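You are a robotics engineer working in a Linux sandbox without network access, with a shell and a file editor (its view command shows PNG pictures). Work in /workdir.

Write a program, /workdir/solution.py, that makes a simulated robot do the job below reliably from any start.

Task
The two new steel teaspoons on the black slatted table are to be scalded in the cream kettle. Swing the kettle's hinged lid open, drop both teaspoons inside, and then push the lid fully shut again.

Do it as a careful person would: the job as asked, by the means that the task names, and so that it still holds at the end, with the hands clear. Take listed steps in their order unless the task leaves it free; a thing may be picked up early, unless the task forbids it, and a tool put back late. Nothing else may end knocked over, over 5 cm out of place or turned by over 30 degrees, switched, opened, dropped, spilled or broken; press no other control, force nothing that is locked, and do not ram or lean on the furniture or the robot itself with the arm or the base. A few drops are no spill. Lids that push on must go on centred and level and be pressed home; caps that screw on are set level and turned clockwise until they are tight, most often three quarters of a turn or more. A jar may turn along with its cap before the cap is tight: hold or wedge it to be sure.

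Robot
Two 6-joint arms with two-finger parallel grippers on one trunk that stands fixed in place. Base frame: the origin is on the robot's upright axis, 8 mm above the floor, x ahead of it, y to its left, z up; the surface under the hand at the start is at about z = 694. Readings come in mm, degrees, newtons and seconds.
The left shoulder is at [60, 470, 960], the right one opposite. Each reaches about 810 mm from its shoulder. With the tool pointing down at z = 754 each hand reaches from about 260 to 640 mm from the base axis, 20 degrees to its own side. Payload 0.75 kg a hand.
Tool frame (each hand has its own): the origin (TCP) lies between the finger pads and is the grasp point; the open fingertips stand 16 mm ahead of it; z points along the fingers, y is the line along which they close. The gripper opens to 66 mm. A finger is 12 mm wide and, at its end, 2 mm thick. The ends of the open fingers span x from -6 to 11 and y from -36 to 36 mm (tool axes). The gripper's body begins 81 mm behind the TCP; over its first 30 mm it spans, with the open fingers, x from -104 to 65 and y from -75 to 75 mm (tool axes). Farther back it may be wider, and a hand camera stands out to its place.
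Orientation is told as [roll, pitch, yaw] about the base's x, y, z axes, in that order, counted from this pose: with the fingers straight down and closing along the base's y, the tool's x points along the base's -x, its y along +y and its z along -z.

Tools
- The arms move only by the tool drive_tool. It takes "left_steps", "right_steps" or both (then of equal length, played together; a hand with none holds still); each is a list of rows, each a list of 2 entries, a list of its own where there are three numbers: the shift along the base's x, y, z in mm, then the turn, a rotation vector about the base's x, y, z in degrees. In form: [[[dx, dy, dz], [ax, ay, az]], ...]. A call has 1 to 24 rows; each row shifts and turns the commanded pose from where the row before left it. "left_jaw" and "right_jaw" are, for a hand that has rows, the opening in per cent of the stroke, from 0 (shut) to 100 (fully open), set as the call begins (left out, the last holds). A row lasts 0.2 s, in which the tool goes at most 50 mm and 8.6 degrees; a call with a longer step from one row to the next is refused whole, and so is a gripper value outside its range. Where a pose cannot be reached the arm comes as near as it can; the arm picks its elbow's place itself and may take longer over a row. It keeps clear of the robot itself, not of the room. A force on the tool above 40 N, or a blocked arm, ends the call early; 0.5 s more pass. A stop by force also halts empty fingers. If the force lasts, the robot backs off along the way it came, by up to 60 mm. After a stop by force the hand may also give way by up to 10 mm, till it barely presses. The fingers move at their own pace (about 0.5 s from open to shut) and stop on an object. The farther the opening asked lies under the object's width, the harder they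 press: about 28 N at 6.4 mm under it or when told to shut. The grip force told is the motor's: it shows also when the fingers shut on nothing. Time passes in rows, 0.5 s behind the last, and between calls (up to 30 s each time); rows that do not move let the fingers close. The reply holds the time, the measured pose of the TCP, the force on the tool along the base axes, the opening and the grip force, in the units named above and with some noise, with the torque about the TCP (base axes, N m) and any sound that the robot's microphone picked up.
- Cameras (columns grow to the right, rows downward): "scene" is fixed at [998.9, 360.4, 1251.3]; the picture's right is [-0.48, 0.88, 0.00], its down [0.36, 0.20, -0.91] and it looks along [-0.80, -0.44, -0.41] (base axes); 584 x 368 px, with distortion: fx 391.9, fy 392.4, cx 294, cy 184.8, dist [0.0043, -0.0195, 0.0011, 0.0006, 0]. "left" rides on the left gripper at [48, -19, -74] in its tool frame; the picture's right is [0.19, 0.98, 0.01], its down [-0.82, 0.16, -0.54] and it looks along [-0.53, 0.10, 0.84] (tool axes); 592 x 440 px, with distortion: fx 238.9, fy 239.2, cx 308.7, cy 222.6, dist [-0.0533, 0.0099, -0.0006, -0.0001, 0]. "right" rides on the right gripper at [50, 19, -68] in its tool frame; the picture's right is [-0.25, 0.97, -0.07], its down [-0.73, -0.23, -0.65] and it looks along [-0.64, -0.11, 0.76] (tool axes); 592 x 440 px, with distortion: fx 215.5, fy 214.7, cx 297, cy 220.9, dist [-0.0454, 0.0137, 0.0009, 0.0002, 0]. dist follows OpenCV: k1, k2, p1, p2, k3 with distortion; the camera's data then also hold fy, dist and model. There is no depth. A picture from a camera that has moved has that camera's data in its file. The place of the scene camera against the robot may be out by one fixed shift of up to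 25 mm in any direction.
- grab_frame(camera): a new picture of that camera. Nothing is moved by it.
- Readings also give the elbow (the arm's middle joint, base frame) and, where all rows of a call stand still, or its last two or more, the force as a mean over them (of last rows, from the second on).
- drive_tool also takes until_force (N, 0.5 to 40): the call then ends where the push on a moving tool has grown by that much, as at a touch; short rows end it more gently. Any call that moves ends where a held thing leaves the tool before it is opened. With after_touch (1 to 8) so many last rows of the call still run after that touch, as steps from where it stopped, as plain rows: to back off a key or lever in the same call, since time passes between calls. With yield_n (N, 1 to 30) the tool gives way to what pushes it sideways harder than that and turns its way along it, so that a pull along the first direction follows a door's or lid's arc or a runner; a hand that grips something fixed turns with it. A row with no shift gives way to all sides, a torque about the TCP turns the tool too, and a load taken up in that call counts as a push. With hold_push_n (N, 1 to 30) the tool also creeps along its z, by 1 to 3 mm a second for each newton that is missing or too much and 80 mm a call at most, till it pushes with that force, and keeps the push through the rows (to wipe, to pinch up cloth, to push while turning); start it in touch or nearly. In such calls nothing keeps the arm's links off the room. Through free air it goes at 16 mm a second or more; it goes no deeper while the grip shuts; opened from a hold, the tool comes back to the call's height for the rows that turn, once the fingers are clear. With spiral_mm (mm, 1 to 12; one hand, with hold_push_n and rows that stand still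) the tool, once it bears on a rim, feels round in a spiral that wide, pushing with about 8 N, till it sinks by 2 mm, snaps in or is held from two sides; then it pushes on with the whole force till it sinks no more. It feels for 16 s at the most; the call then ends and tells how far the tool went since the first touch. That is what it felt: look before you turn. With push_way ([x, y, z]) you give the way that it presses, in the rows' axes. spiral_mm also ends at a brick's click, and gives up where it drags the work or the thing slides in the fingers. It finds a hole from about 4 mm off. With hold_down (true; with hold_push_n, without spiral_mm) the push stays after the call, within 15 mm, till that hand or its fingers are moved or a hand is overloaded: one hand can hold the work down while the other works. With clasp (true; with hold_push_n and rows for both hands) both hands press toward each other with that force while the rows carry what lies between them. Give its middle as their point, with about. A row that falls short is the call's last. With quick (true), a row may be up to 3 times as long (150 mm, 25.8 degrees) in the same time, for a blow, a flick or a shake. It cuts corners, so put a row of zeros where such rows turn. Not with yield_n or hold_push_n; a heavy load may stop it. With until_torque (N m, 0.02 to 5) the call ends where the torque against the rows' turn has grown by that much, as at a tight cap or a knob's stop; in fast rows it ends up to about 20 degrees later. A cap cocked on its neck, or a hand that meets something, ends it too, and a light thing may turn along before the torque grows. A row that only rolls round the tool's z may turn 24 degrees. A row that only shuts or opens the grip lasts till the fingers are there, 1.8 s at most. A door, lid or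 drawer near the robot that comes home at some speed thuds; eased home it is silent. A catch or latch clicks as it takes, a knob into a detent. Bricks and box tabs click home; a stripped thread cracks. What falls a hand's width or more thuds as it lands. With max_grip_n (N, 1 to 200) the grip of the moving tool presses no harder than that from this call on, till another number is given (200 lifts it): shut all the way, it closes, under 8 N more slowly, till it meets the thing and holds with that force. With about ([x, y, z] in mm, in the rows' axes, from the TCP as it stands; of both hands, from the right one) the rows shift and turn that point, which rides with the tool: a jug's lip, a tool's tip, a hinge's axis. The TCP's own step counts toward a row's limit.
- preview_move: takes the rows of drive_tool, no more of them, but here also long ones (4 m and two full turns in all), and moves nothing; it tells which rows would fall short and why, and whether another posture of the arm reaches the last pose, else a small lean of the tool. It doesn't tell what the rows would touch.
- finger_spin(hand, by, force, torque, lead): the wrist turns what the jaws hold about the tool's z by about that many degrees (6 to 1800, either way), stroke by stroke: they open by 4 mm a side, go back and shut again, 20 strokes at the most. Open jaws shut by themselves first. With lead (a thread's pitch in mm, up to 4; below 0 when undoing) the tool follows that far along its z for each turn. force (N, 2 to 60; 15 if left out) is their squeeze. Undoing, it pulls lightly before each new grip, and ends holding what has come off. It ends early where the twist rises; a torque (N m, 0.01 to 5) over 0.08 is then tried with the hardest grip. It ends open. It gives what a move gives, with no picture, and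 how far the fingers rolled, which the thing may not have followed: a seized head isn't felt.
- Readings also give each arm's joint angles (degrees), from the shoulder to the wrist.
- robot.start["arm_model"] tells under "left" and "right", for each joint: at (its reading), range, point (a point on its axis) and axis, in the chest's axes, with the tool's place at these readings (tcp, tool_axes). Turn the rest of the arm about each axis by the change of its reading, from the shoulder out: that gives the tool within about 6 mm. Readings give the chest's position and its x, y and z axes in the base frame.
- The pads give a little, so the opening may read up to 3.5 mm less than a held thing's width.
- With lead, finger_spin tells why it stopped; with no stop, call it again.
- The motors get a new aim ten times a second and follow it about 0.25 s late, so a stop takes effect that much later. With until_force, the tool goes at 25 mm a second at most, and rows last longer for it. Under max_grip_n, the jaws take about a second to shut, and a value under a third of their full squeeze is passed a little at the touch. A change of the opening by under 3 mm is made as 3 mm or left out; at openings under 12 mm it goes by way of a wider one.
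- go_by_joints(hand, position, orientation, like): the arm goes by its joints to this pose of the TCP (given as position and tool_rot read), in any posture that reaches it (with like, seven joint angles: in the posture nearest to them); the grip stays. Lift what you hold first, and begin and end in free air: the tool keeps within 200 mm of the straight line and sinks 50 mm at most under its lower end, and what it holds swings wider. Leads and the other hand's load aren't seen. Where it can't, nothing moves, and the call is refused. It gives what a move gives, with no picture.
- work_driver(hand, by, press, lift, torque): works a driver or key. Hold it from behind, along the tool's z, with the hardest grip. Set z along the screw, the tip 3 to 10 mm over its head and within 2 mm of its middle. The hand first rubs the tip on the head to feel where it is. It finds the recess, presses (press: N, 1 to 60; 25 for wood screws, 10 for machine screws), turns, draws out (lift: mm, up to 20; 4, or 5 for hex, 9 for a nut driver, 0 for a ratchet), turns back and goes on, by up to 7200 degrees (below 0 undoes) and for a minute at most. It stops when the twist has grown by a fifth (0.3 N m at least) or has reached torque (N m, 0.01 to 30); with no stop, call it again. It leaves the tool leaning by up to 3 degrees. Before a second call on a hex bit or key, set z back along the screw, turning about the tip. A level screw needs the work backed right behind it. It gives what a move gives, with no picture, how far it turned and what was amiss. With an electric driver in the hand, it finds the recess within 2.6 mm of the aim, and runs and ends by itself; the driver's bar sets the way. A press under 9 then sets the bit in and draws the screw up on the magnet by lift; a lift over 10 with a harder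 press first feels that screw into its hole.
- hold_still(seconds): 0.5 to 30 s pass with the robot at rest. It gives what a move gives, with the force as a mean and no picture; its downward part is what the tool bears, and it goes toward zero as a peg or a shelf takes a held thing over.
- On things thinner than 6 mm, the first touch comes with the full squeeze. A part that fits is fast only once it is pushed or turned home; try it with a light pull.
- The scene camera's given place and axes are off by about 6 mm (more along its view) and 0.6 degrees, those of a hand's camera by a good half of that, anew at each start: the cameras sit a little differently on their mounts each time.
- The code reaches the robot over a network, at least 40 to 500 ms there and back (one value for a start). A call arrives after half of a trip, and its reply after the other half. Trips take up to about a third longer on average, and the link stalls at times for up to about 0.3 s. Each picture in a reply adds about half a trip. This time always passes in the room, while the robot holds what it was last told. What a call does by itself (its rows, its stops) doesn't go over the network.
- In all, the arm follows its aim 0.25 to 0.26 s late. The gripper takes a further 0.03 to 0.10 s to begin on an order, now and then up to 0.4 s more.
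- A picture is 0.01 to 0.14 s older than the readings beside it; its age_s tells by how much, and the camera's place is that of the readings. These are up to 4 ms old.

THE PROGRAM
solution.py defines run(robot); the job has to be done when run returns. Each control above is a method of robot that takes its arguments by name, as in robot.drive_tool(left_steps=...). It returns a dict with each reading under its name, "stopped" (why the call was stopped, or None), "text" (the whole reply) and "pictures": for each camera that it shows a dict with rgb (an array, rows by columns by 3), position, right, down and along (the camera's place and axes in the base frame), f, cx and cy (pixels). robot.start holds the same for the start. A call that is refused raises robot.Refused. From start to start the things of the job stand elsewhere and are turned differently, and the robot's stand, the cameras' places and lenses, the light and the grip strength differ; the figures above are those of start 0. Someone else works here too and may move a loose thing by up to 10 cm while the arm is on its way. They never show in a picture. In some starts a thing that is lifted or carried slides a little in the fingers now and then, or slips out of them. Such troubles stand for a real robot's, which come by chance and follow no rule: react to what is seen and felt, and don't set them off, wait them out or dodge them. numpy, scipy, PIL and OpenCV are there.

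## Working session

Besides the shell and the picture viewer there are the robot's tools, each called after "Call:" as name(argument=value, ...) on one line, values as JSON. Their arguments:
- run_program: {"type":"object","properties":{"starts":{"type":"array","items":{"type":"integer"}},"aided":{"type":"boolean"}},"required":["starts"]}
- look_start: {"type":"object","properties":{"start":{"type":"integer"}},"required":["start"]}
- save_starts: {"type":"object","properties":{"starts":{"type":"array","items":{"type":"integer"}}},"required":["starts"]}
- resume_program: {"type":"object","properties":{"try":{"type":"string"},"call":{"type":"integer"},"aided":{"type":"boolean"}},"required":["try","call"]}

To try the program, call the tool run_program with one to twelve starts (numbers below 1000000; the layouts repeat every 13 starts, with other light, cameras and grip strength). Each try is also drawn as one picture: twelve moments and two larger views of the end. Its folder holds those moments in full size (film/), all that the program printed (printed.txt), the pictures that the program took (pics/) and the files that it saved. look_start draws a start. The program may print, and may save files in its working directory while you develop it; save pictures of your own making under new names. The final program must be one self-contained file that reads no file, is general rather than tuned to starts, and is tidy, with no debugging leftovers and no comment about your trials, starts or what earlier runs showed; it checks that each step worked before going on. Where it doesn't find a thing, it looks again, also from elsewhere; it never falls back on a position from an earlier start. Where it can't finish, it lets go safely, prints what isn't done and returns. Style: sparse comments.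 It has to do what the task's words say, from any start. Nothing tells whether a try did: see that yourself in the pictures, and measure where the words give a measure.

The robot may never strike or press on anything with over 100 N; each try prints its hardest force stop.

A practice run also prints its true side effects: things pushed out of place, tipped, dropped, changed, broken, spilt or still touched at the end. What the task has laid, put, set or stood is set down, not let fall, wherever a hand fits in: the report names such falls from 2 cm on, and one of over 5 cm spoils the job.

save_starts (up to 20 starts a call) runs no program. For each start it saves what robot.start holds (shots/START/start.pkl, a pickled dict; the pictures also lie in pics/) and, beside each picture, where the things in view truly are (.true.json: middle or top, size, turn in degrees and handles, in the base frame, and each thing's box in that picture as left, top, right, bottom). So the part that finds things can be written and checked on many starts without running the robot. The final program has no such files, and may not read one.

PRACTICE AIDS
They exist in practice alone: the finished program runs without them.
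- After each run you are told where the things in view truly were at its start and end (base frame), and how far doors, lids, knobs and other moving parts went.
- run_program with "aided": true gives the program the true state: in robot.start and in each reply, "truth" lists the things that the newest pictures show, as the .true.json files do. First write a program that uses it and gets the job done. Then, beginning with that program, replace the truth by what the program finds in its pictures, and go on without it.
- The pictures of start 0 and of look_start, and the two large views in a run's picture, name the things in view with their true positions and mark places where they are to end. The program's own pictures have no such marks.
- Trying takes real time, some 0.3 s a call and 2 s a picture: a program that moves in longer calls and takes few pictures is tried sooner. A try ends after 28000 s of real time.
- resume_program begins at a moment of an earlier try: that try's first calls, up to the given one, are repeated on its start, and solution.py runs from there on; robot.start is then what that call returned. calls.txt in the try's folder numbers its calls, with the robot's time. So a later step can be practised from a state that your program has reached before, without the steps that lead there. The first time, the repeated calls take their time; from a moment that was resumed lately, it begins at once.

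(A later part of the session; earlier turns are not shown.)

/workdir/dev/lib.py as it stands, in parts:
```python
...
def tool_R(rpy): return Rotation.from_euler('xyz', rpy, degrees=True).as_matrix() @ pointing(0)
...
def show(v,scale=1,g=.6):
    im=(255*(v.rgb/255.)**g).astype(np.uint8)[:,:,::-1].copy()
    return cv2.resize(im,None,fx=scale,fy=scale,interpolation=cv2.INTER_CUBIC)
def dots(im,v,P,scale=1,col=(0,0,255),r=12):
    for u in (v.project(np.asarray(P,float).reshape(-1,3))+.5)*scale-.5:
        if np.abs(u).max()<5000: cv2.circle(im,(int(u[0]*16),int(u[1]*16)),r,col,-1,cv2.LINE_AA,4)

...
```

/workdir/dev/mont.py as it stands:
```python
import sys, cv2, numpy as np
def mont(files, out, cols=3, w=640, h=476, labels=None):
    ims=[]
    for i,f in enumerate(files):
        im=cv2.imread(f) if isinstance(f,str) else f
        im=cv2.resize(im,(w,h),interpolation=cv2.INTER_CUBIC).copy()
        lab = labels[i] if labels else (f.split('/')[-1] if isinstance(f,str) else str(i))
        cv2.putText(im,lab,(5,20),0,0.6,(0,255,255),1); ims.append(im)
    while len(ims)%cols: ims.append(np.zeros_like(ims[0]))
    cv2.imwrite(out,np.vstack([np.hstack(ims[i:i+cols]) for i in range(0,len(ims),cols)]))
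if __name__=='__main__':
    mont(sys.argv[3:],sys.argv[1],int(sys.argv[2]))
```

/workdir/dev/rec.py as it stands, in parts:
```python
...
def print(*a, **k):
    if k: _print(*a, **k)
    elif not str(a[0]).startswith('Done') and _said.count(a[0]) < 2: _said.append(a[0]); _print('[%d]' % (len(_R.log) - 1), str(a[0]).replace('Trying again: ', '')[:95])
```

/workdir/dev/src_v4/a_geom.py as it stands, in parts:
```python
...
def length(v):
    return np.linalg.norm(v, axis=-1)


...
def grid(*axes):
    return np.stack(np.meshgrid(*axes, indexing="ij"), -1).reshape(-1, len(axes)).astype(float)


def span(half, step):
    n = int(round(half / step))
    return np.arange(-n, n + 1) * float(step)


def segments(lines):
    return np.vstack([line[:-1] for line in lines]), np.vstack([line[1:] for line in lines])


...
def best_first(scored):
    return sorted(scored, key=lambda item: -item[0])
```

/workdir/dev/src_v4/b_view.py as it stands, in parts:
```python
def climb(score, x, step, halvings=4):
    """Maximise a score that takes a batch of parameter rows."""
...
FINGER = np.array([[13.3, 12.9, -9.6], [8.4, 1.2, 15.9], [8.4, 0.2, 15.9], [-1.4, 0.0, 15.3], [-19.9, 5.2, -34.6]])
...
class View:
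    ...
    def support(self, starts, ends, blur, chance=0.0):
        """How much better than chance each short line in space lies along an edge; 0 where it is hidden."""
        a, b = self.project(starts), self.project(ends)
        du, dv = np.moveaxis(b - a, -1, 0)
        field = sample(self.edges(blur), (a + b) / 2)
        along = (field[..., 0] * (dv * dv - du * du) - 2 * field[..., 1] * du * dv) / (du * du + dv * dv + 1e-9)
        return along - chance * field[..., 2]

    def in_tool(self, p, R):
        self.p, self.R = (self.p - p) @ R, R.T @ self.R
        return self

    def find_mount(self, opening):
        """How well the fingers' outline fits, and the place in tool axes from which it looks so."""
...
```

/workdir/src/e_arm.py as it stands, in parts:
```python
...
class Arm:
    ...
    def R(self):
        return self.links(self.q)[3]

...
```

View /workdir/runs/025_start72/film.png

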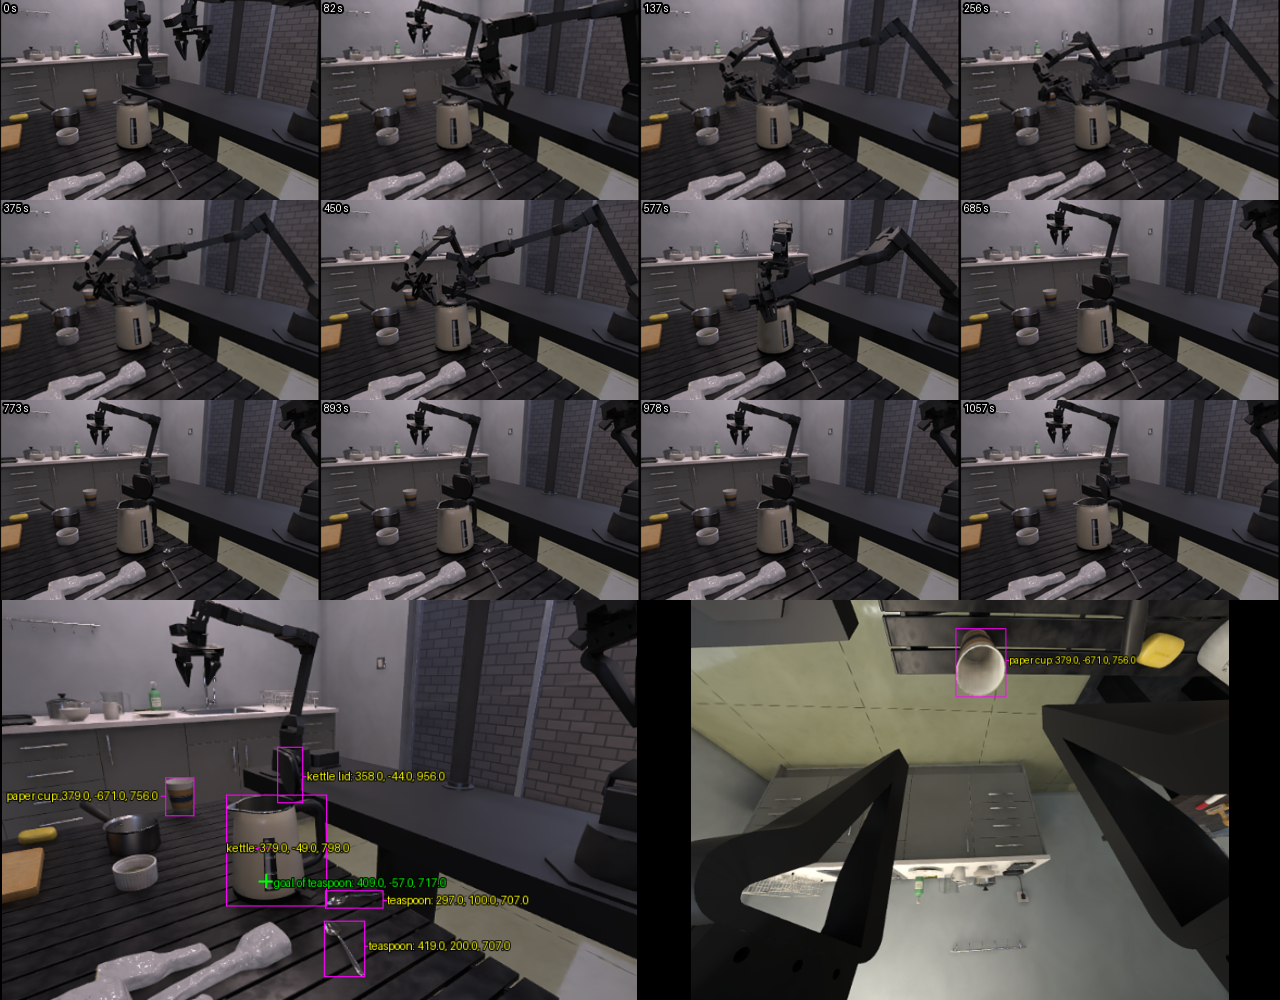

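```bash
cd /workdir/dev && ./tr.sh 025_start72 0 30 190; cat ../src/b_view.py; cat lib.py
```

```text
[6] learn left [-0.3 0.1 0.1 0.8 1.2 -0.6] [-0. 0. -0.] [ 0. 0. 681.9] res [-0. -0. 0.] 0.0
[8] learn left [-0.9 -0.1 -0.1 0.5 1.1 -1.3] [-0. -0.2 -0. ] [ 0. 0. 685.4] res [ 0.1 -0. -0. ] 0.2
[10] learn left [-0.7 -0.1 0. 0.4 1.2 -1.1] [-0.1 -0.3 -0. ] [ 0. 0. 684.4] res [-0. -0. 0.] -0.1
[15] learn right [ 0.5 -0. -0.1 2.8 0.3 -3.3] [-0. 0. -0.] [ 0. 0. 702.9] res [-0. 0. -0.] 0.0
[17] learn right [-0.2 0.3 -0.3 2.6 1. -3.8] [-0.4 0.1 -0. ] [ 0. 0. 698.7] res [-0. -0.1 0. ] -1.7
[19] learn right [-0.6 0.3 -0.5 2.9 1.8 -4. ] [-0.3 -0.3 -0. ] [ 0. 0. 699.5] res [-0.1 -0.2 0.1] -0.4
[22] kettle scene (0.19 [408.2 -59. 163. 4. ] 0.00) err [4.5 5.5] 2.9 true lid -0.0
[24] learn right [-0.7 0.2 -0.6 2.9 1.8 -4.1] [-0.3 -0.3 -0. ] [ 0. 0. 700.1] res [-0.1 0.1 -0.1] 0.1
[24] kettle right (0.22 [399.8 -61.5 160.5 -0.5] 0.00) err [-4. 3.] 0.4 true lid -0.0
[27] learn left [-0.7 -0. 0.1 0.4 1.2 -1.1] [-0.2 -0.3 -0. ] [ 0. 0. 683.8] res [-0.1 -0.1 -0. ] -0.4
[27] kettle left (0.19 [398.2 -78. 158.8 -1.8] 0.00) err [ -5.5 -13.5] -1.4 true lid -0.0
[27] align left [ -1.5 -16.5 683.8]
[30] learn right [-0.9 0.3 -0.6 3.1 1.8 -4.3] [-0.2 -0.3 -0. ] [ 0. 0. 700.] res [-0.2 0.1 -0. ] -0.2
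[30] kettle right (0.20 [400.2 -62. 158. 1. ] 0.00) err [-3.5 2.5] -2.1 true lid -0.0
[30] align right [ 0.5 -0.5 700. ]
def climb(score, x, step, halvings=4):
    """Maximise a score that takes a batch of parameter rows."""
    moves = grid(*[[0, -1, 1]] * len(x)) * step
    for _ in range(40):
        scores = score(x + moves)
        best = scores.argmax()
        x = x + moves[best]
        if best == 0:
            moves, halvings = moves / 2, halvings - 1
            if not halvings:
                break
    return x, float(scores[best])


def in_batches(score, rows):
    return np.concatenate([score(rows[i:i + 2000]) for i in range(0, len(rows), 2000)])


# Cameras

SLAT_PITCH, SLAT_GAP = 57.0, 7.0
# Outline of a finger as its hand's camera sees it: tool axes, y from the inner face.
FINGER = np.array([[13.3, 12.9, -9.6], [8.4, 1.2, 15.9], [8.4, 0.2, 15.9], [-1.4, 0.0, 15.3], [-19.9, 5.2, -34.6]])


def sample(image, uv):
    return cv2.remap(image, uv.astype(np.float32), None, cv2.INTER_LINEAR)


def blurred(image, sigma):
    return cv2.GaussianBlur(image, (0, 0), sigma)


def edge_field(image, clear):
    """Edge directions as doubled angles, with faint and strong edges weighted alike."""
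    smooth = blurred(image, 0.8)
    gx, gy = cv2.Scharr(smooth, -1, 1, 0) / 32, cv2.Scharr(smooth, -1, 0, 1) / 32
    energy = gx * gx + gy * gy
    peak = cv2.dilate(energy, cv2.getStructuringElement(cv2.MORPH_ELLIPSE, (5, 5)))
    weight = clear / (peak + 4 * np.median(energy[clear > 0]) + 2e-5)
    return np.dstack([gx * gx - gy * gy, 2 * gx * gy]) * weight[..., None]


class View:
    def __init__(self, picture):
        self.rgb = np.asarray(picture["rgb"], np.float32)
        self.log = np.log(self.rgb.mean(2) + 15)
        self.p = np.array(picture["position"], float)
        axes = np.column_stack([picture["right"], picture["down"], picture["along"]])
        self.R = Rotation.from_matrix(axes).as_matrix()
        self.K = np.array([[picture["f"], 0, picture["cx"]],
                           [0, picture.get("fy", picture["f"]), picture["cy"]], [0, 0, 1.0]])
        self.dist = np.array(picture.get("dist", np.zeros(5)), float)
        self.clear = np.zeros(self.log.shape, np.float32)
        self.clear[2:-2, 2:-2] = 1
        self.fields = {}
        rows, cols = self.log.shape
        corners = self.rays([[0, 0], [cols, 0], [0, rows], [cols, rows]]) @ self.R
        self.widest = np.max(1 / corners[:, 2] ** 2 - 1)

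    def project(self, points):
        q = (points - self.p) @ self.R
        depth = np.maximum(q[..., 2], 1.0)
        x, y = q[..., 0] / depth, q[..., 1] / depth
        k1, k2, p1, p2, k3 = self.dist
        r2 = x * x + y * y
        inside = np.minimum(r2, min(self.widest, 4.5))
        gain = 1 + inside * (k1 + inside * (k2 + inside * k3))
        fade = inside / (r2 + 1e-12)
        u = x * gain + fade * (2 * p1 * x * y + p2 * (r2 + 2 * x * x))
        v = y * gain + fade * (2 * p2 * x * y + p1 * (r2 + 2 * y * y))
        return np.stack([self.K[0, 0] * u + self.K[0, 2], self.K[1, 1] * v + self.K[1, 2]], -1)

    def rays(self, uv):
        uv = np.asarray(uv, float).reshape(-1, 1, 2)
        flat = cv2.undistortPointsIter(uv, self.K, self.dist, None, None, (3, 30, 1e-6)).reshape(-1, 2)
        return unit(np.column_stack([flat, np.ones(len(flat))]) @ self.R.T)

    def edges(self, blur):
        if blur not in self.fields:
            self.fields[blur] = blurred(np.dstack([edge_field(self.log, self.clear), self.clear]), blur)
        return self.fields[blur]

    def blur_for(self, size, point):
        """The blur in pixels that spans size mm at that point."""
        return float(np.clip(np.round(2 * size * self.K[0, 0] / max((point - self.p) @ self.R[:, 2], 50)) / 2, 1, 6))

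    def support(self, starts, ends, blur, chance=0.0):
        """How much better than chance each short line in space lies along an edge; 0 where it is hidden."""
        a, b = self.project(starts), self.project(ends)
        du, dv = np.moveaxis(b - a, -1, 0)
        field = sample(self.edges(blur), (a + b) / 2)
        along = (field[..., 0] * (dv * dv - du * du) - 2 * field[..., 1] * du * dv) / (du * du + dv * dv + 1e-9)
        return along - chance * field[..., 2]

    def in_tool(self, p, R):
        self.p, self.R = (self.p - p) @ R, R.T @ self.R
        return self

    def find_mount(self, opening):
        """How well the fingers' outline fits, and the place in tool axes from which it looks so."""
        lines = [np.linspace(FINGER[i], FINGER[i + 1], n)[1:-1] + [0, opening / 2, 0]
                 for i, n in ((0, 23), (2, 13), (3, 33))]
        starts, ends = segments(lines + [line * [1, -1, 1] for line in lines])

        def score(shifts, blur=0.6):
            return self.support(starts + shifts[:, None], ends + shifts[:, None], blur).mean(1)

        shifts = grid(span(12, 1.5), span(12, 1.5), span(17.5, 2.5)) @ self.R.T
        rough = in_batches(lambda rows: score(rows, 2.5), shifts)
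        merit, shift = best_first(climb(score, shifts[i], 0.5)[::-1] for i in np.argsort(-rough)[:8])[0]
        return merit, self.p - shift

    def hide_fingers(self, opening):
        rows, cols = self.log.shape
        outline = np.vstack([[24, 45, -34], FINGER + [1, -1, 1], [-28, 6, -58]]) + [0, opening / 2, 0]
        for side in (1, -1):
            uv = self.project(outline * [1, side, 1])
            far = cols / 2 + side * cols
            uv = np.vstack([uv, [uv[-1, 0], 2 * rows], [far, 2 * rows], [far, uv[0, 1]]])
            cv2.fillPoly(self.clear, [np.round(uv).astype(np.int32)], 0)
        self.fields.clear()

    def hide_balls(self, middles, radii, nearer_than):
        depths = (middles - self.p) @ self.R[:, 2]
        for uv, radius, depth in zip(self.project(middles), radii, depths):
            if radius < depth < (nearer_than - self.p) @ self.R[:, 2]:
                cv2.circle(self.clear, (int(uv[0]), int(uv[1])), int(self.K[0, 0] * radius / depth) + 2, 0, -1)
        self.fields.clear()

    def sees(self, points):
        """Whether points are in the picture and not behind the fingers."""
        return sample(self.clear, self.project(points)) > 0.99

    def slat_edges(self):
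        """End rays and pixel lengths of the straight edges along the slats, and their common direction."""
        image = np.clip((self.log - np.log(15)) * 105, 0, 255).astype(np.uint8)
        found = cv2.createLineSegmentDetector(cv2.LSD_REFINE_STD, 0.8, 0.6, 1.5).detect(image)[0]
        if found is None:
            return None
        found = found.reshape(-1, 2, 2)
        a, b = self.rays(found[:, 0]), self.rays(found[:, 1])
        size = length(found[:, 0] - found[:, 1])
        keep = (size > 9) & (np.maximum(a[:, 2], b[:, 2]) < -0.12) & (sample(self.clear, found.mean(1)[None])[0] > 0.5)
        a, b, size = a[keep], b[keep], size[keep]

        def misfit(directions):
            normals = unit(np.cross(a + b, directions[:, None]))
            return (normals * a).sum(2) / length(a - b) * size

        def votes(angles):
            off = misfit(heading(angles[:, 0]) + np.radians(angles[:, 1:]) * UP) / (0.3 + 0.006 * size)
            return (np.minimum(size, 80) * np.exp(-off ** 2)).sum(1)

        angles = grid(span(25, 0.5), span(10, 0.5))
        (yaw, rise), _ = climb(votes, angles[in_batches(votes, angles).argmax()], 0.25, 3)
        along = unit(heading(yaw) + np.radians(rise) * UP)
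        keep = np.abs(misfit(along[None])[0]) < 0.6 + 0.004 * size
        return (a[keep], b[keep], size[keep], along) if keep.sum() >= 12 else None

    def fit_slats(self, height, doubt):
        """The table's axes and the camera's height, from the evenly spaced slats."""
        found = self.slat_edges()
        if found is None:
            return None
        a, b, size, along = found
        across = unit(np.cross(UP, along))
        axes = np.column_stack([along, across, np.cross(along, across)])
        fan = np.arctan2((a + b) @ axes[:, 1], -(a + b) @ axes[:, 2])
        weight = size * (np.abs(fan) < 1.2)
        tries = grid(span(9, 0.25), height + span(doubt, 0.5))
        offsets = tries[:, 1:] * np.tan(fan - np.radians(tries[:, :1]))
        rhythm = (weight * np.exp(2j * np.pi * offsets / SLAT_PITCH)).sum(1) / (weight.sum() + 1e-9)
        best = (np.abs(rhythm) - 0.02 * ((tries[:, 1] - height) / doubt) ** 2 - 0.0003 * tries[:, 0] ** 2).argmax()
        if abs(rhythm[best]) < 0.5:
            return None
        axes = axes @ turn([tries[best, 0], 0, 0])
        rays, weight = np.vstack([a, b]) @ axes, np.sqrt(np.tile(np.minimum(weight, 80), 2) / 20)

        def residuals(v):
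            r = rays @ turn(v[:3])
            off = (v[3] * r[:, 1] / -r[:, 2] - v[4] + SLAT_PITCH / 2) % SLAT_PITCH - SLAT_PITCH / 2
            pixel = v[3] * np.hypot(r[:, 1], r[:, 2]) / r[:, 2] ** 2 / self.K[0, 0]
            error = (np.abs(off) - np.hypot(SLAT_GAP / 2, v[5] * pixel)) / np.hypot(0.6 * pixel, 0.4)
            return np.r_[weight * np.sign(error) * np.sqrt(np.log1p(error ** 2)), 3 * (v[5] - 1)]

        phase = np.angle(rhythm[best]) / (2 * np.pi) * SLAT_PITCH
        guess = [0, 0, 0, tries[best, 1], phase, 1]
        v = least_squares(residuals, guess, x_scale=[0.2, 0.2, 0.2, 1, 1, 0.3], max_nfev=40).x
        return axes @ turn(v[:3]), v[3]
from copy import copy
import glob, pickle, json, sys, os
sys.path.insert(0,'/workdir/dev')
from mont import mont
exec(''.join(open(f).read() for f in sorted(glob.glob('/workdir/src/*.py'))))
np.set_printoptions(suppress=True,linewidth=220,precision=2)
def tool_R(rpy): return Rotation.from_euler('xyz', rpy, degrees=True).as_matrix() @ pointing(0)
def named(T, n): return [t for t in T if t['name'] == n]
def start(s):
    d = pickle.load(open(f'/workdir/shots/{s}/start.pkl', 'rb')); T = {}
    for c in ['scene', 'left', 'right']:
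        for t in json.load(open(f'/workdir/shots/{s}/pics/000_{c}.true.json'))['things']: T[(t['name'], tuple(t['centre']))] = t
    d['truth'] = list(T.values()); return d
def frames(run):
    log=pickle.load(open(f'/workdir/runs/{run}/log.pkl','rb')); last=None; out=[]; shift={}
    for i,(n,kw,o) in enumerate(log):
        if 'left_position' in o: last=o
        if n=='grab_frame':
            h=kw['camera']; f=dict(i=i,cam=h,pic=o['pictures'][h],st=last,truth=o.get('truth'),truth0=log[0][2].get('truth'),run=run,cal=False)
            if h!='scene':
                f['p'],f['R'],f['w']=np.array(last[h+'_position']),tool_R(last[h+'_tool_rot']),last[h+'_gripper_width']
                if h not in shift:
                    if f['w']>60: shift[h]=View(f['pic']).finger_shift(f['p'],f['R'],f['w'])[0]
                    continue
                f['shift']=shift[h]
            out.append(f)
    return out
_Y={}
def slatyaw(run):
    if run not in _Y:
        v=View(pickle.load(open(f'/workdir/runs/{run}/log.pkl','rb'))[0][2]['pictures']['scene']); v.level(v.p.copy(),717,50); _Y[run]=v.slat_yaw
    return _Y[run]
def view(f,z=702,doubt=35):
    v=View(f['pic'])
    if f['cam']=='scene': ok=v.level(v.p.copy(),z+15,50)
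    else:
        v.p=v.p-f['R']@f['shift']; v.hide_fingers(f['p'],f['R'],f['w']); ok=v.level(f['p'],z,doubt,slatyaw(f['run']))
    return v if ok else None
def show(v,scale=1,g=.6):
    im=(255*(v.rgb/255.)**g).astype(np.uint8)[:,:,::-1].copy()
    return cv2.resize(im,None,fx=scale,fy=scale,interpolation=cv2.INTER_CUBIC)
def dots(im,v,P,scale=1,col=(0,0,255),r=12):
    for u in (v.project(np.asarray(P,float).reshape(-1,3))+.5)*scale-.5:
        if np.abs(u).max()<5000: cv2.circle(im,(int(u[0]*16),int(u[1]*16)),r,col,-1,cv2.LINE_AA,4)

def tkettle(T):
    l=named(T,'kettle lid')
    if not l: return None
    l=l[0]; return np.array([l['centre'][0],l['centre'][1],bearing(np.array(l['axis']))-90])
def loadviews(n='views5.pkl'):
    V=[]
    for d in pickle.load(open(n,'rb')):
        v=View.__new__(View); v.__dict__=d; V.append(v)
    return V

def kept(run):
    """Views as the program used them."""
    log=pickle.load(open(f'/workdir/runs/{run}/log.pkl','rb')); out=[]
    for kind,i,p,R,clear,a in pickle.load(open(f'/workdir/runs/{run}/views.pkl','rb')):
        if log[i][0]!='grab_frame': continue
        cam=log[i][1]['camera']; v=View(log[i][2]['pictures'][cam]); v.p,v.R=p,R
        v.clear=np.unpackbits(clear)[:v.log.size].reshape(v.log.shape).astype(np.float32)
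        v.kind,v.i,v.cam,v.args,v.truth,v.name=kind,i,cam,a,log[i][2].get('truth') or [],f"{run.replace('_start','/')}.{i}"
        v.st=next(o for n,kw,o in log[i::-1] if 'left_position' in o)
        t=named(v.truth,'kettle lid'); v.k=None
        if t:
            yaw=bearing(np.array(t[0]['axis']))-90; c=np.array(t[0]['pivot'])-HINGE[0]*heading(yaw); v.k=np.array([c[0],c[1],yaw,0]); v.lid=t[0]['now']
        out.append(v)
    return out
def cropat(v,P,mark=None,f=1.15):
    im=show(v,2)
    if mark is not None: dots(im,v,mark,2)
    u=np.clip(v.project(P),0,v.log.shape[::-1])*2; m=(u.min(0)+u.max(0))/2; w=int(max(np.ptp(u,axis=0).max()*f,100)); return cv2.getRectSubPix(im,(min(w,1200),)*2,tuple(m))
```

```bash
cd /workdir/dev && cat > t60.py <<'E'
from lib import *
ims=[]
for d in sorted(glob.glob('/workdir/runs/'+sys.argv[1])):
    log=pickle.load(open(d+'/log.pkl','rb')); seen=set()
    for i,(n,kw,o) in enumerate(log[:25]):
        if 'left_position' in o: last=o
        if n=='grab_frame' and kw['camera']!='scene' and kw['camera'] not in seen:
            h=kw['camera']; seen.add(h)
            v=View(o['pictures'][h]).in_tool(np.array(last[h+'_position']),tool_R(last[h+'_tool_rot'])); w=last[h+'_gripper_width']
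            m,p=v.find_mount(w)
            print(os.path.basename(d),h,i,'%.2f'%m,'given',v.p,'found',p,'diff(cam)',(p-v.p)@v.R)
            if len(sys.argv)>2:
                v.p=p; im=show(v,2,.45)
                for s in(1,-1):
                    for j in (0,2,3): dots(im,v,(np.linspace(FINGER[j],FINGER[j+1],10)+[0,w/2,0])*[1,s,1],2)
                ims.append(im)
if ims: cv2.imwrite('m1.png',np.vstack(ims))
E
python t60.py '025_start72' 1;  python t60.py '02[45]_*'
```

```text
025_start72 left 4 0.51 given [ 49.19 -12.9  -71.81] found [ 40.71 -12.66 -56.02] diff(cam) [-2.89 -1.55 17.63]
025_start72 right 13 0.65 given [ 48.82  11.15 -69.26] found [ 41.39  10.12 -69.47] diff(cam) [1.26 5.74 4.68]
024_start52 left 4 0.70 given [ 49.52 -14.49 -69.95] found [ 54.35 -19.5  -80.41] diff(cam) [ -3.89   1.7  -11.82]
024_start52 right 13 0.64 given [ 45.61  15.5  -67.85] found [ 44.16  13.11 -68.2 ] diff(cam) [-2.1   1.57  1.02]
024_start53 left 4 0.62 given [ 47.16 -17.73 -69.12] found [ 38.55 -18.58 -65.33] diff(cam) [-3.53  3.8   7.9 ]
024_start53 right 13 0.66 given [ 52.62  19.65 -70.11] found [ 51.33  20.87 -70.39] diff(cam) [1.48 0.98 0.27]
024_start54 left 4 0.62 given [ 54.5  -13.54 -70.69] found [ 53.88 -11.44 -70.04] diff(cam) [1.95 0.43 1.11]
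024_start54 right 13 0.74 given [ 51.65  17.62 -73.7 ] found [ 52.76  18.41 -76.47] diff(cam) [ 0.71  0.59 -2.95]
024_start55 left 4 0.67 given [ 46.75 -16.71 -67.46] found [ 43.32 -18.58 -68.93] diff(cam) [-2.49  3.34  0.14]
024_start55 right 13 0.65 given [ 50.82  16.82 -69.02] found [ 53.18  18.89 -75.37] diff(cam) [ 1.37  1.91 -6.68]
024_start56 left 4 0.64 given [ 48.54  -5.63 -68.29] found [ 49.54  -7.58 -72.13] diff(cam) [-1.31  1.3  -4.01]
024_start56 right 13 0.70 given [ 48.98  11.4  -70.76] found [ 46.07  13.77 -67.36] diff(cam) [ 2.95 -0.14  4.11]
024_start61 left 4 0.62 given [ 46.04 -17.39 -67.64] found [ 45.66 -16.84 -63.83] diff(cam) [ 0.24 -1.74  3.45]
024_start61 right 13 0.59 given [ 51.07  10.18 -71.3 ] found [ 55.36  11.89 -74.48] diff(cam) [ 0.65 -2.19 -5.12]
025_start62 left 4 0.68 given [ 50.31 -12.45 -71.96] found [ 43.9  -16.59 -72.89] diff(cam) [-5.21  5.18  2.27]
025_start62 right 13 0.65 given [ 47.74   5.61 -70.29] found [ 43.04   7.49 -64.55] diff(cam) [ 3.08 -0.2   7.01]
025_start63 left 4 0.64 given [ 49.13  -6.   -71.02] found [ 46.9   -5.41 -66.69] diff(cam) [-0.28 -0.57  4.87]
025_start63 right 13 0.63 given [ 47.19   5.94 -68.02] found [ 48.63   4.76 -62.69] diff(cam) [-1.41 -3.81  3.91]
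025_start64 left 4 0.63 given [ 45.61 -13.82 -67.35] found [ 46.61 -13.22 -71.43] diff(cam) [ 1.08  1.8  -3.68]
025_start64 right 13 0.56 given [ 48.85   8.72 -68.61] found [ 48.34   7.02 -66.98] diff(cam) [-1.39 -0.16  1.96]
025_start65 left 4 0.64 given [ 51.11 -11.58 -68.26] found [ 45.98 -11.81 -66.94] diff(cam) [-1.69  2.97  4.05]
025_start65 right 13 0.72 given [ 52.49  15.26 -70.26] found [ 57.46  18.64 -77.79] diff(cam) [ 1.84  0.29 -9.46]
025_start66 left 4 0.70 given [ 46.83 -11.87 -69.94] found [ 46.76 -15.8  -74.44] diff(cam) [-3.91  1.65 -4.2 ]
025_start66 right 13 0.70 given [ 57.09  11.42 -72.89] found [ 58.77  14.21 -71.29] diff(cam) [ 2.22 -2.86 -0.21]
025_start67 left 4 0.67 given [ 47.25 -15.34 -68.51] found [ 44.1  -15.61 -63.4 ] diff(cam) [-0.62 -1.2   5.85]
025_start67 right 13 0.59 given [ 55.53   8.96 -71.04] found [ 53.59  11.   -68.01] diff(cam) [ 2.59 -0.79  3.13]
025_start68 left 4 0.68 given [ 50.3  -17.55 -72.72] found [ 53.24 -20.1  -74.53] diff(cam) [-1.9  -1.71 -3.46]
025_start68 right 13 0.61 given [ 50.59  17.59 -67.9 ] found [ 51.93  20.55 -68.82] diff(cam) [ 2.6  -0.82 -1.99]
025_start69 left 4 0.64 given [ 49.79 -14.49 -71.56] found [ 38.89 -14.35 -66.52] diff(cam) [-2.34  6.02 10.12]
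025_start69 right 13 0.63 given [ 43.99  15.61 -68.82] found [ 43.52  17.09 -65.74] diff(cam) [ 1.61 -1.93  2.36]
025_start70 left 4 0.63 given [ 47.73 -14.12 -68.86] found [ 45.62 -17.24 -69.75] diff(cam) [-3.63  1.33  0.11]
025_start70 right 13 0.66 given [ 49.29  12.26 -69.53] found [ 46.53  12.91 -67.7 ] diff(cam) [1.31 1.07 2.93]
025_start71 left 4 0.61 given [ 51.96 -12.76 -67.8 ] found [ 52.92 -13.48 -65.3 ] diff(cam) [-0.43 -2.36  1.39]
025_start71 right 13 0.67 given [ 50.25  13.9  -72.3 ] found [ 52.93  12.09 -75.98] diff(cam) [-2.41  0.99 -4.16]
025_start72 left 4 0.51 given [ 49.19 -12.9  -71.81] found [ 40.71 -12.66 -56.02] diff(cam) [-2.89 -1.55 17.63]
025_start72 right 13 0.65 given [ 48.82  11.15 -69.26] found [ 41.39  10.12 -69.47] diff(cam) [1.26 5.74 4.68]
025_start73 left 4 0.69 given [ 55.99 -13.55 -71.39] found [ 55.63 -15.59 -71.62] diff(cam) [-2.04 -0.04 -0.4 ]
025_start73 right 13 0.66 given [ 51.32  15.07 -72.1 ] found [ 50.49  15.74 -68.51] diff(cam) [ 0.71 -1.59  3.31]
```

View /workdir/dev/m1.png

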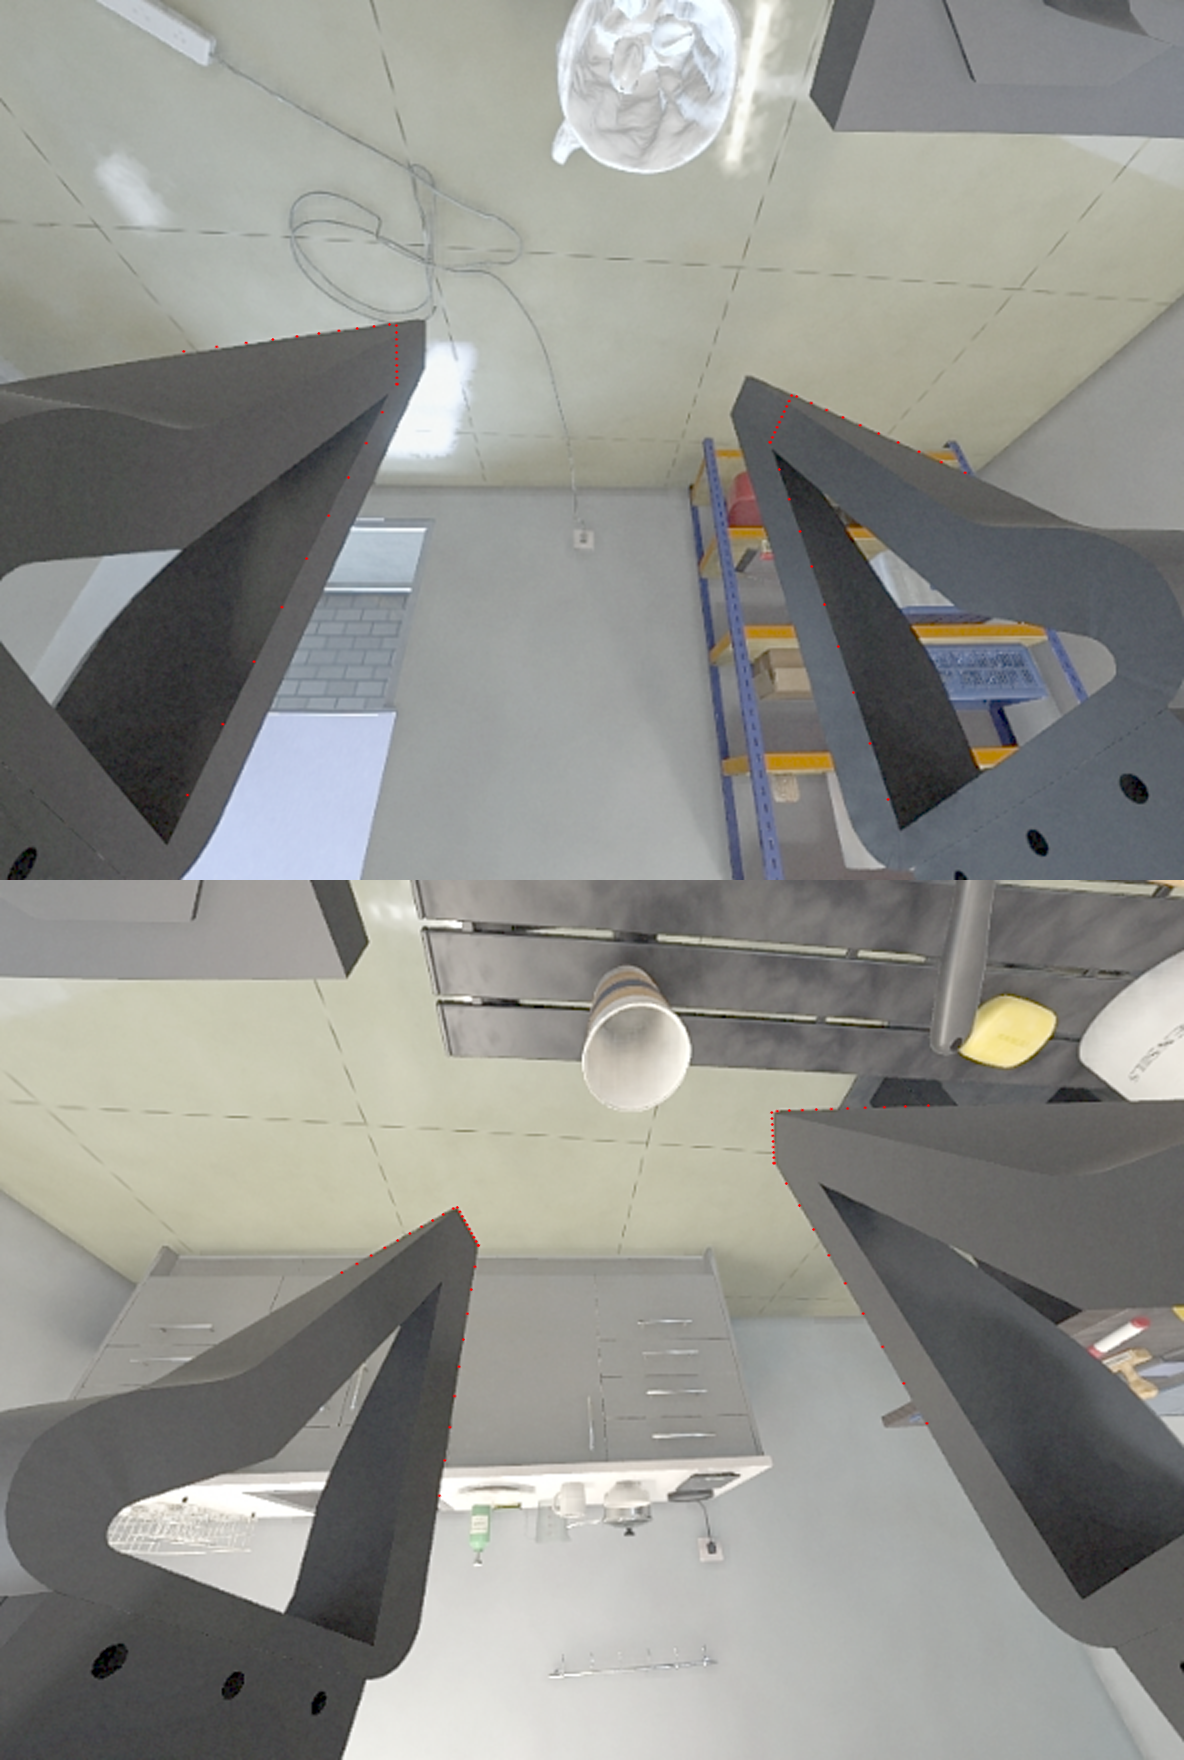

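```bash
cd /workdir/dev && cat ../src/a_geom.py | sed -n 1,99p && cat > t61.py <<'E'
from lib import *
V=[]
for d in sorted(glob.glob('/workdir/runs/0*')):
    try: log=pickle.load(open(d+'/log.pkl','rb'))
    except Exception: continue
    cnt={}
    for i,(n,kw,o) in enumerate(log[:25]):
        if 'left_position' in o: last=o
        if n=='grab_frame' and kw['camera']!='scene':
            h=kw['camera']; cnt[h]=cnt.get(h,0)+1
            w=last[h+'_gripper_width']
            if w>60 and cnt[h]<=4:
                V.append((os.path.basename(d),h,cnt[h],o['pictures'][h],np.array(last[h+'_position']),tool_R(last[h+'_tool_rot']),w))
pickle.dump(V,open('mounts.pkl','wb')); print(len(V),sum(v[2]==1 for v in V), len({(v[0][4:],v[1]) for v in V}))
E
python t61.py
```

```text
"""Open the kettle's lid, drop both teaspoons inside and push the lid shut.

Lengths are mm, angles degrees. Things are placed by x and y of the base frame
and by their height above the table top.
"""
from itertools import product

import cv2
import numpy as np
from scipy.optimize import least_squares
from scipy.spatial import cKDTree
from scipy.spatial.transform import Rotation

UP = np.array([0.0, 0.0, 1.0])
STILL = [[0.0, 0.0, 0.0], [0.0, 0.0, 0.0]]


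class Trouble(Exception):
    pass


# Geometry

def unit(v):
    v = np.asarray(v, float)
    return v / np.linalg.norm(v, axis=-1, keepdims=True)


def length(v):
    return np.linalg.norm(v, axis=-1)


def turn(vector):
    return Rotation.from_rotvec(vector, degrees=True).as_matrix()


def about(axis, angle):
    """Turns about x, y or z by any array of angles."""
    cross = np.cross(np.eye(3), np.eye(3)["xyz".index(axis)])
    a = np.radians(angle)[..., None, None]
    return np.eye(3) + np.sin(a) * cross + (1 - np.cos(a)) * (cross @ cross)


def inverse(R):
    return np.swapaxes(R, -1, -2)


def turn_of(matrix):
    return Rotation.from_matrix(matrix).as_rotvec(degrees=True)


def heading(angle):
    a = np.radians(angle)
    return np.stack([np.cos(a), np.sin(a), 0 * a], -1)


def bearing(v):
    return np.degrees(np.arctan2(v[..., 1], v[..., 0]))


def wrap(angle):
    return (angle + 180) % 360 - 180


def pointing(yaw, lean=0.0, side=0.0):
    """Tool axes with the camera facing yaw and the fingers leaning that way from straight down."""
    return about("z", yaw) @ about("x", side) @ about("y", 180 - lean)


def from_segment(points, a, b):
    along = np.subtract(b, a)
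    share = np.clip((points - a) @ along / (along @ along), 0, 1)
    return length(points - a - share[..., None] * along)


def grid(*axes):
    return np.stack(np.meshgrid(*axes, indexing="ij"), -1).reshape(-1, len(axes)).astype(float)


def span(half, step):
    n = int(round(half / step))
    return np.arange(-n, n + 1) * float(step)


def segments(lines):
    return np.vstack([line[:-1] for line in lines]), np.vstack([line[1:] for line in lines])


def placed(points, places):
    """A thing's points for each row of x, y, yaw and, optionally, height."""
    places = np.atleast_2d(places)
    origins = np.column_stack([places[:, :2], places[:, 3:4].sum(1)])
    return origins[:, None] + np.atleast_2d(points) @ about("z", -places[:, 2])


def best_first(scored):
    return sorted(scored, key=lambda item: -item[0])


612 174 122
```

```bash
cd /workdir/dev && cat > t62.py <<'E'
from lib import *
from multiprocessing import Pool
V=pickle.load(open('mounts.pkl','rb'))
U={}
for v in V: U[(v[0][4:],v[1],v[2])]=v
V=[v for v in U.values() if v[2]==int(sys.argv[1]) and int(v[0][:3])>=12]
def fits(v,opening):
    lines = [np.linspace(FINGER[i], FINGER[i + 1], 23)[1:-1] + [0, opening / 2, 0] for i in (0,2,3)]
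    starts, ends = segments(lines + [line * [1, -1, 1] for line in lines])
    def score(shifts, blur=0.6):
        s=v.support(starts + shifts[:, None], ends + shifts[:, None], blur).reshape(-1,6,20).mean(2)
        return np.average(np.sort(s),1,0.7**np.arange(6))
    shifts = grid(span(12, 1.5), span(12, 1.5), [0]) @ v.R.T
    out=[]
    for d in span(17.5,2.5):
        S=shifts+d*v.R[:,2]
        out.append(climb(score,S[score(S,2.5).argmax()],0.5)[::-1])
    return best_first(out)
def f(x):
    v=View(x[3]).in_tool(x[4],x[5]); m,p=v.find_mount(x[6]); F=fits(v,x[6])
    sec=max([s for s,sh in F if length(sh-F[0][1])>3],default=0)
    return x[0],x[1],m,F[0][0],sec,length(v.p-F[0][1]-p),sum(length(sh-F[0][1])<1 for s,sh in F),-F[0][1]@v.R
with Pool(2) as P: R=P.map(f,V)
R.sort(key=lambda r:r[3]-r[4])
for r in R[:8]+[r for r in R if r[5]>1]: print(r[0],r[1],'old %.2f new %.2f second %.2f moved %.1f n %d'%r[2:7],r[7])
A=np.array([r[2:7] for r in R]); print(len(R),np.percentile(A,[0,5,50,95,100],axis=0)); print(np.std([r[7] for r in R],0),np.abs([r[7] for r in R]).max(0))
E
time python t62.py 1; python t62.py 3
```

```text
022_start35 left old 0.53 new 0.42 second 0.25 moved 0.2 n 4 [-1.83 -6.41 -7.39]
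017_start4 right old 0.53 new 0.40 second 0.23 moved 0.2 n 3 [ 0.28 -2.25  0.99]
018_start9 left old 0.51 new 0.46 second 0.28 moved 0.3 n 3 [-2.44  2.45  5.88]
019_start24 left old 0.52 new 0.48 second 0.27 moved 0.3 n 2 [-0.49 -2.59  0.75]
021_start37 left old 0.49 new 0.44 second 0.23 moved 0.1 n 3 [-0.44  2.1  -0.53]
021_start26 left old 0.53 new 0.42 second 0.21 moved 0.6 n 2 [-2.18 -1.54  6.41]
021_start34 left old 0.55 new 0.50 second 0.27 moved 0.3 n 3 [ 1.31  3.83 -4.78]
025_start72 left old 0.51 new 0.48 second 0.25 moved 20.2 n 3 [-0.36  3.74 -1.68]
025_start72 left old 0.51 new 0.48 second 0.25 moved 20.2 n 3 [-0.36  3.74 -1.68]
122 [[ 0.49  0.4   0.17  0.    2.  ]
 [ 0.53  0.48  0.19  0.02  3.  ]
 [ 0.66  0.62  0.24  0.13  4.  ]
 [ 0.73  0.7   0.32  0.35  5.95]
 [ 0.75  0.73  0.37 20.18  6.  ]]
[2.25 2.36 4.19] [ 6.26  7.81 11.82]
024_start61 right old 0.34 new 0.19 second 0.18 moved 0.2 n 3 [ 3.77 -3.7   5.46]
025_start69 left old 0.37 new 0.18 second 0.17 moved 5.3 n 1 [-2.46  5.94 10.92]
018_start1 left old 0.32 new 0.16 second 0.15 moved 9.7 n 3 [ 0.2  -3.36  0.4 ]
022_start44 left old 0.36 new 0.25 second 0.23 moved 10.6 n 4 [-1.3   0.23 -8.74]
022_start47 right old 0.25 new 0.14 second 0.12 moved 4.9 n 1 [-4.06 -2.82 -8.29]
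013_start11 left old 0.38 new 0.25 second 0.23 moved 0.1 n 2 [-5.26 -1.35  8.08]
018_start5 left old 0.27 new 0.20 second 0.17 moved 4.1 n 1 [-2.66 -4.46 -0.22]
021_start34 left old 0.39 new 0.21 second 0.18 moved 20.3 n 4 [ 1.12  3.82 -4.13]
025_start69 left old 0.37 new 0.18 second 0.17 moved 5.3 n 1 [-2.46  5.94 10.92]
018_start1 left old 0.32 new 0.16 second 0.15 moved 9.7 n 3 [ 0.2  -3.36  0.4 ]
022_start44 left old 0.36 new 0.25 second 0.23 moved 10.6 n 4 [-1.3   0.23 -8.74]
022_start47 right old 0.25 new 0.14 second 0.12 moved 4.9 n 1 [-4.06 -2.82 -8.29]
018_start5 left old 0.27 new 0.20 second 0.17 moved 4.1 n 1 [-2.66 -4.46 -0.22]
021_start34 left old 0.39 new 0.21 second 0.18 moved 20.3 n 4 [ 1.12  3.82 -4.13]
025_start71 right old 0.32 new 0.15 second 0.12 moved 11.9 n 3 [-2.32  0.33 -3.84]
022_start45 right old 0.32 new 0.17 second 0.13 moved 12.8 n 1 [0.56 0.48 1.31]
021_start28 left old 0.36 new 0.20 second 0.16 moved 20.5 n 2 [-0.28  1.3  -3.47]
024_start54 right old 0.36 new 0.22 second 0.18 moved 19.6 n 3 [ 0.89  1.05 -2.79]
021_start37 right old 0.36 new 0.19 second 0.14 moved 21.5 n 2 [ 1.81  1.36 -2.35]
022_start41 right old 0.38 new 0.21 second 0.16 moved 15.4 n 2 [-4.02  1.16  1.75]
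022_start43 right old 0.37 new 0.20 second 0.16 moved 18.2 n 2 [-1.61 -2.21  0.64]
021_start31 left old 0.35 new 0.19 second 0.14 moved 13.3 n 2 [-0.25 -3.62  4.42]
022_start51 right old 0.34 new 0.18 second 0.12 moved 6.2 n 2 [ 0.24  0.79 -5.74]
021_start27 right old 0.36 new 0.20 second 0.14 moved 13.8 n 2 [-1.08  2.26  1.81]
024_start54 left old 0.37 new 0.20 second 0.12 moved 14.7 n 3 [1.72 0.44 1.75]
013_start0 left old 0.40 new 0.30 second 0.22 moved 8.1 n 2 [-1.42  2.1  -4.63]
022_start42 right old 0.32 new 0.26 second 0.19 moved 20.1 n 4 [ 1.54  1.83 -3.22]
013_start11 right old 0.33 new 0.19 second 0.12 moved 6.8 n 3 [ 2.08 -0.68 -6.08]
021_start28 right old 0.39 new 0.26 second 0.18 moved 19.2 n 2 [-1.85  1.18 -2.77]
022_start41 left old 0.39 new 0.20 second 0.12 moved 14.3 n 2 [ 1.71 -4.92  3.29]
022_start40 left old 0.36 new 0.28 second 0.19 moved 19.0 n 3 [-0.37  3.89 -1.63]
022_start49 right old 0.36 new 0.24 second 0.14 moved 15.9 n 3 [4.06 0.44 0.94]
022_start42 left old 0.42 new 0.32 second 0.22 moved 15.1 n 2 [-2.37  0.35 -1.41]
024_start52 right old 0.34 new 0.25 second 0.13 moved 16.1 n 1 [-2.65  2.08  1.48]
021_start36 right old 0.37 new 0.27 second 0.14 moved 14.9 n 3 [-4.76  1.52  0.2 ]
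022_start47 left old 0.38 new 0.30 second 0.17 moved 16.5 n 4 [ 2.08  2.26 -5.14]
021_start34 right old 0.39 new 0.31 second 0.14 moved 20.4 n 3 [ 2.9   0.19 -2.48]
100 [[ 0.25  0.14  0.11  0.    1.  ]
 [ 0.32  0.17  0.12  0.06  1.  ]
 [ 0.38  0.28  0.16  0.25  3.  ]
 [ 0.5   0.44  0.24 19.59  4.  ]
 [ 0.59  0.55  0.26 21.54  5.  ]]
[2.22 2.48 4.41] [ 5.55  8.9  11.24]
real	0m12.457s
user	0m21.349s
sys	0m1.854s
```

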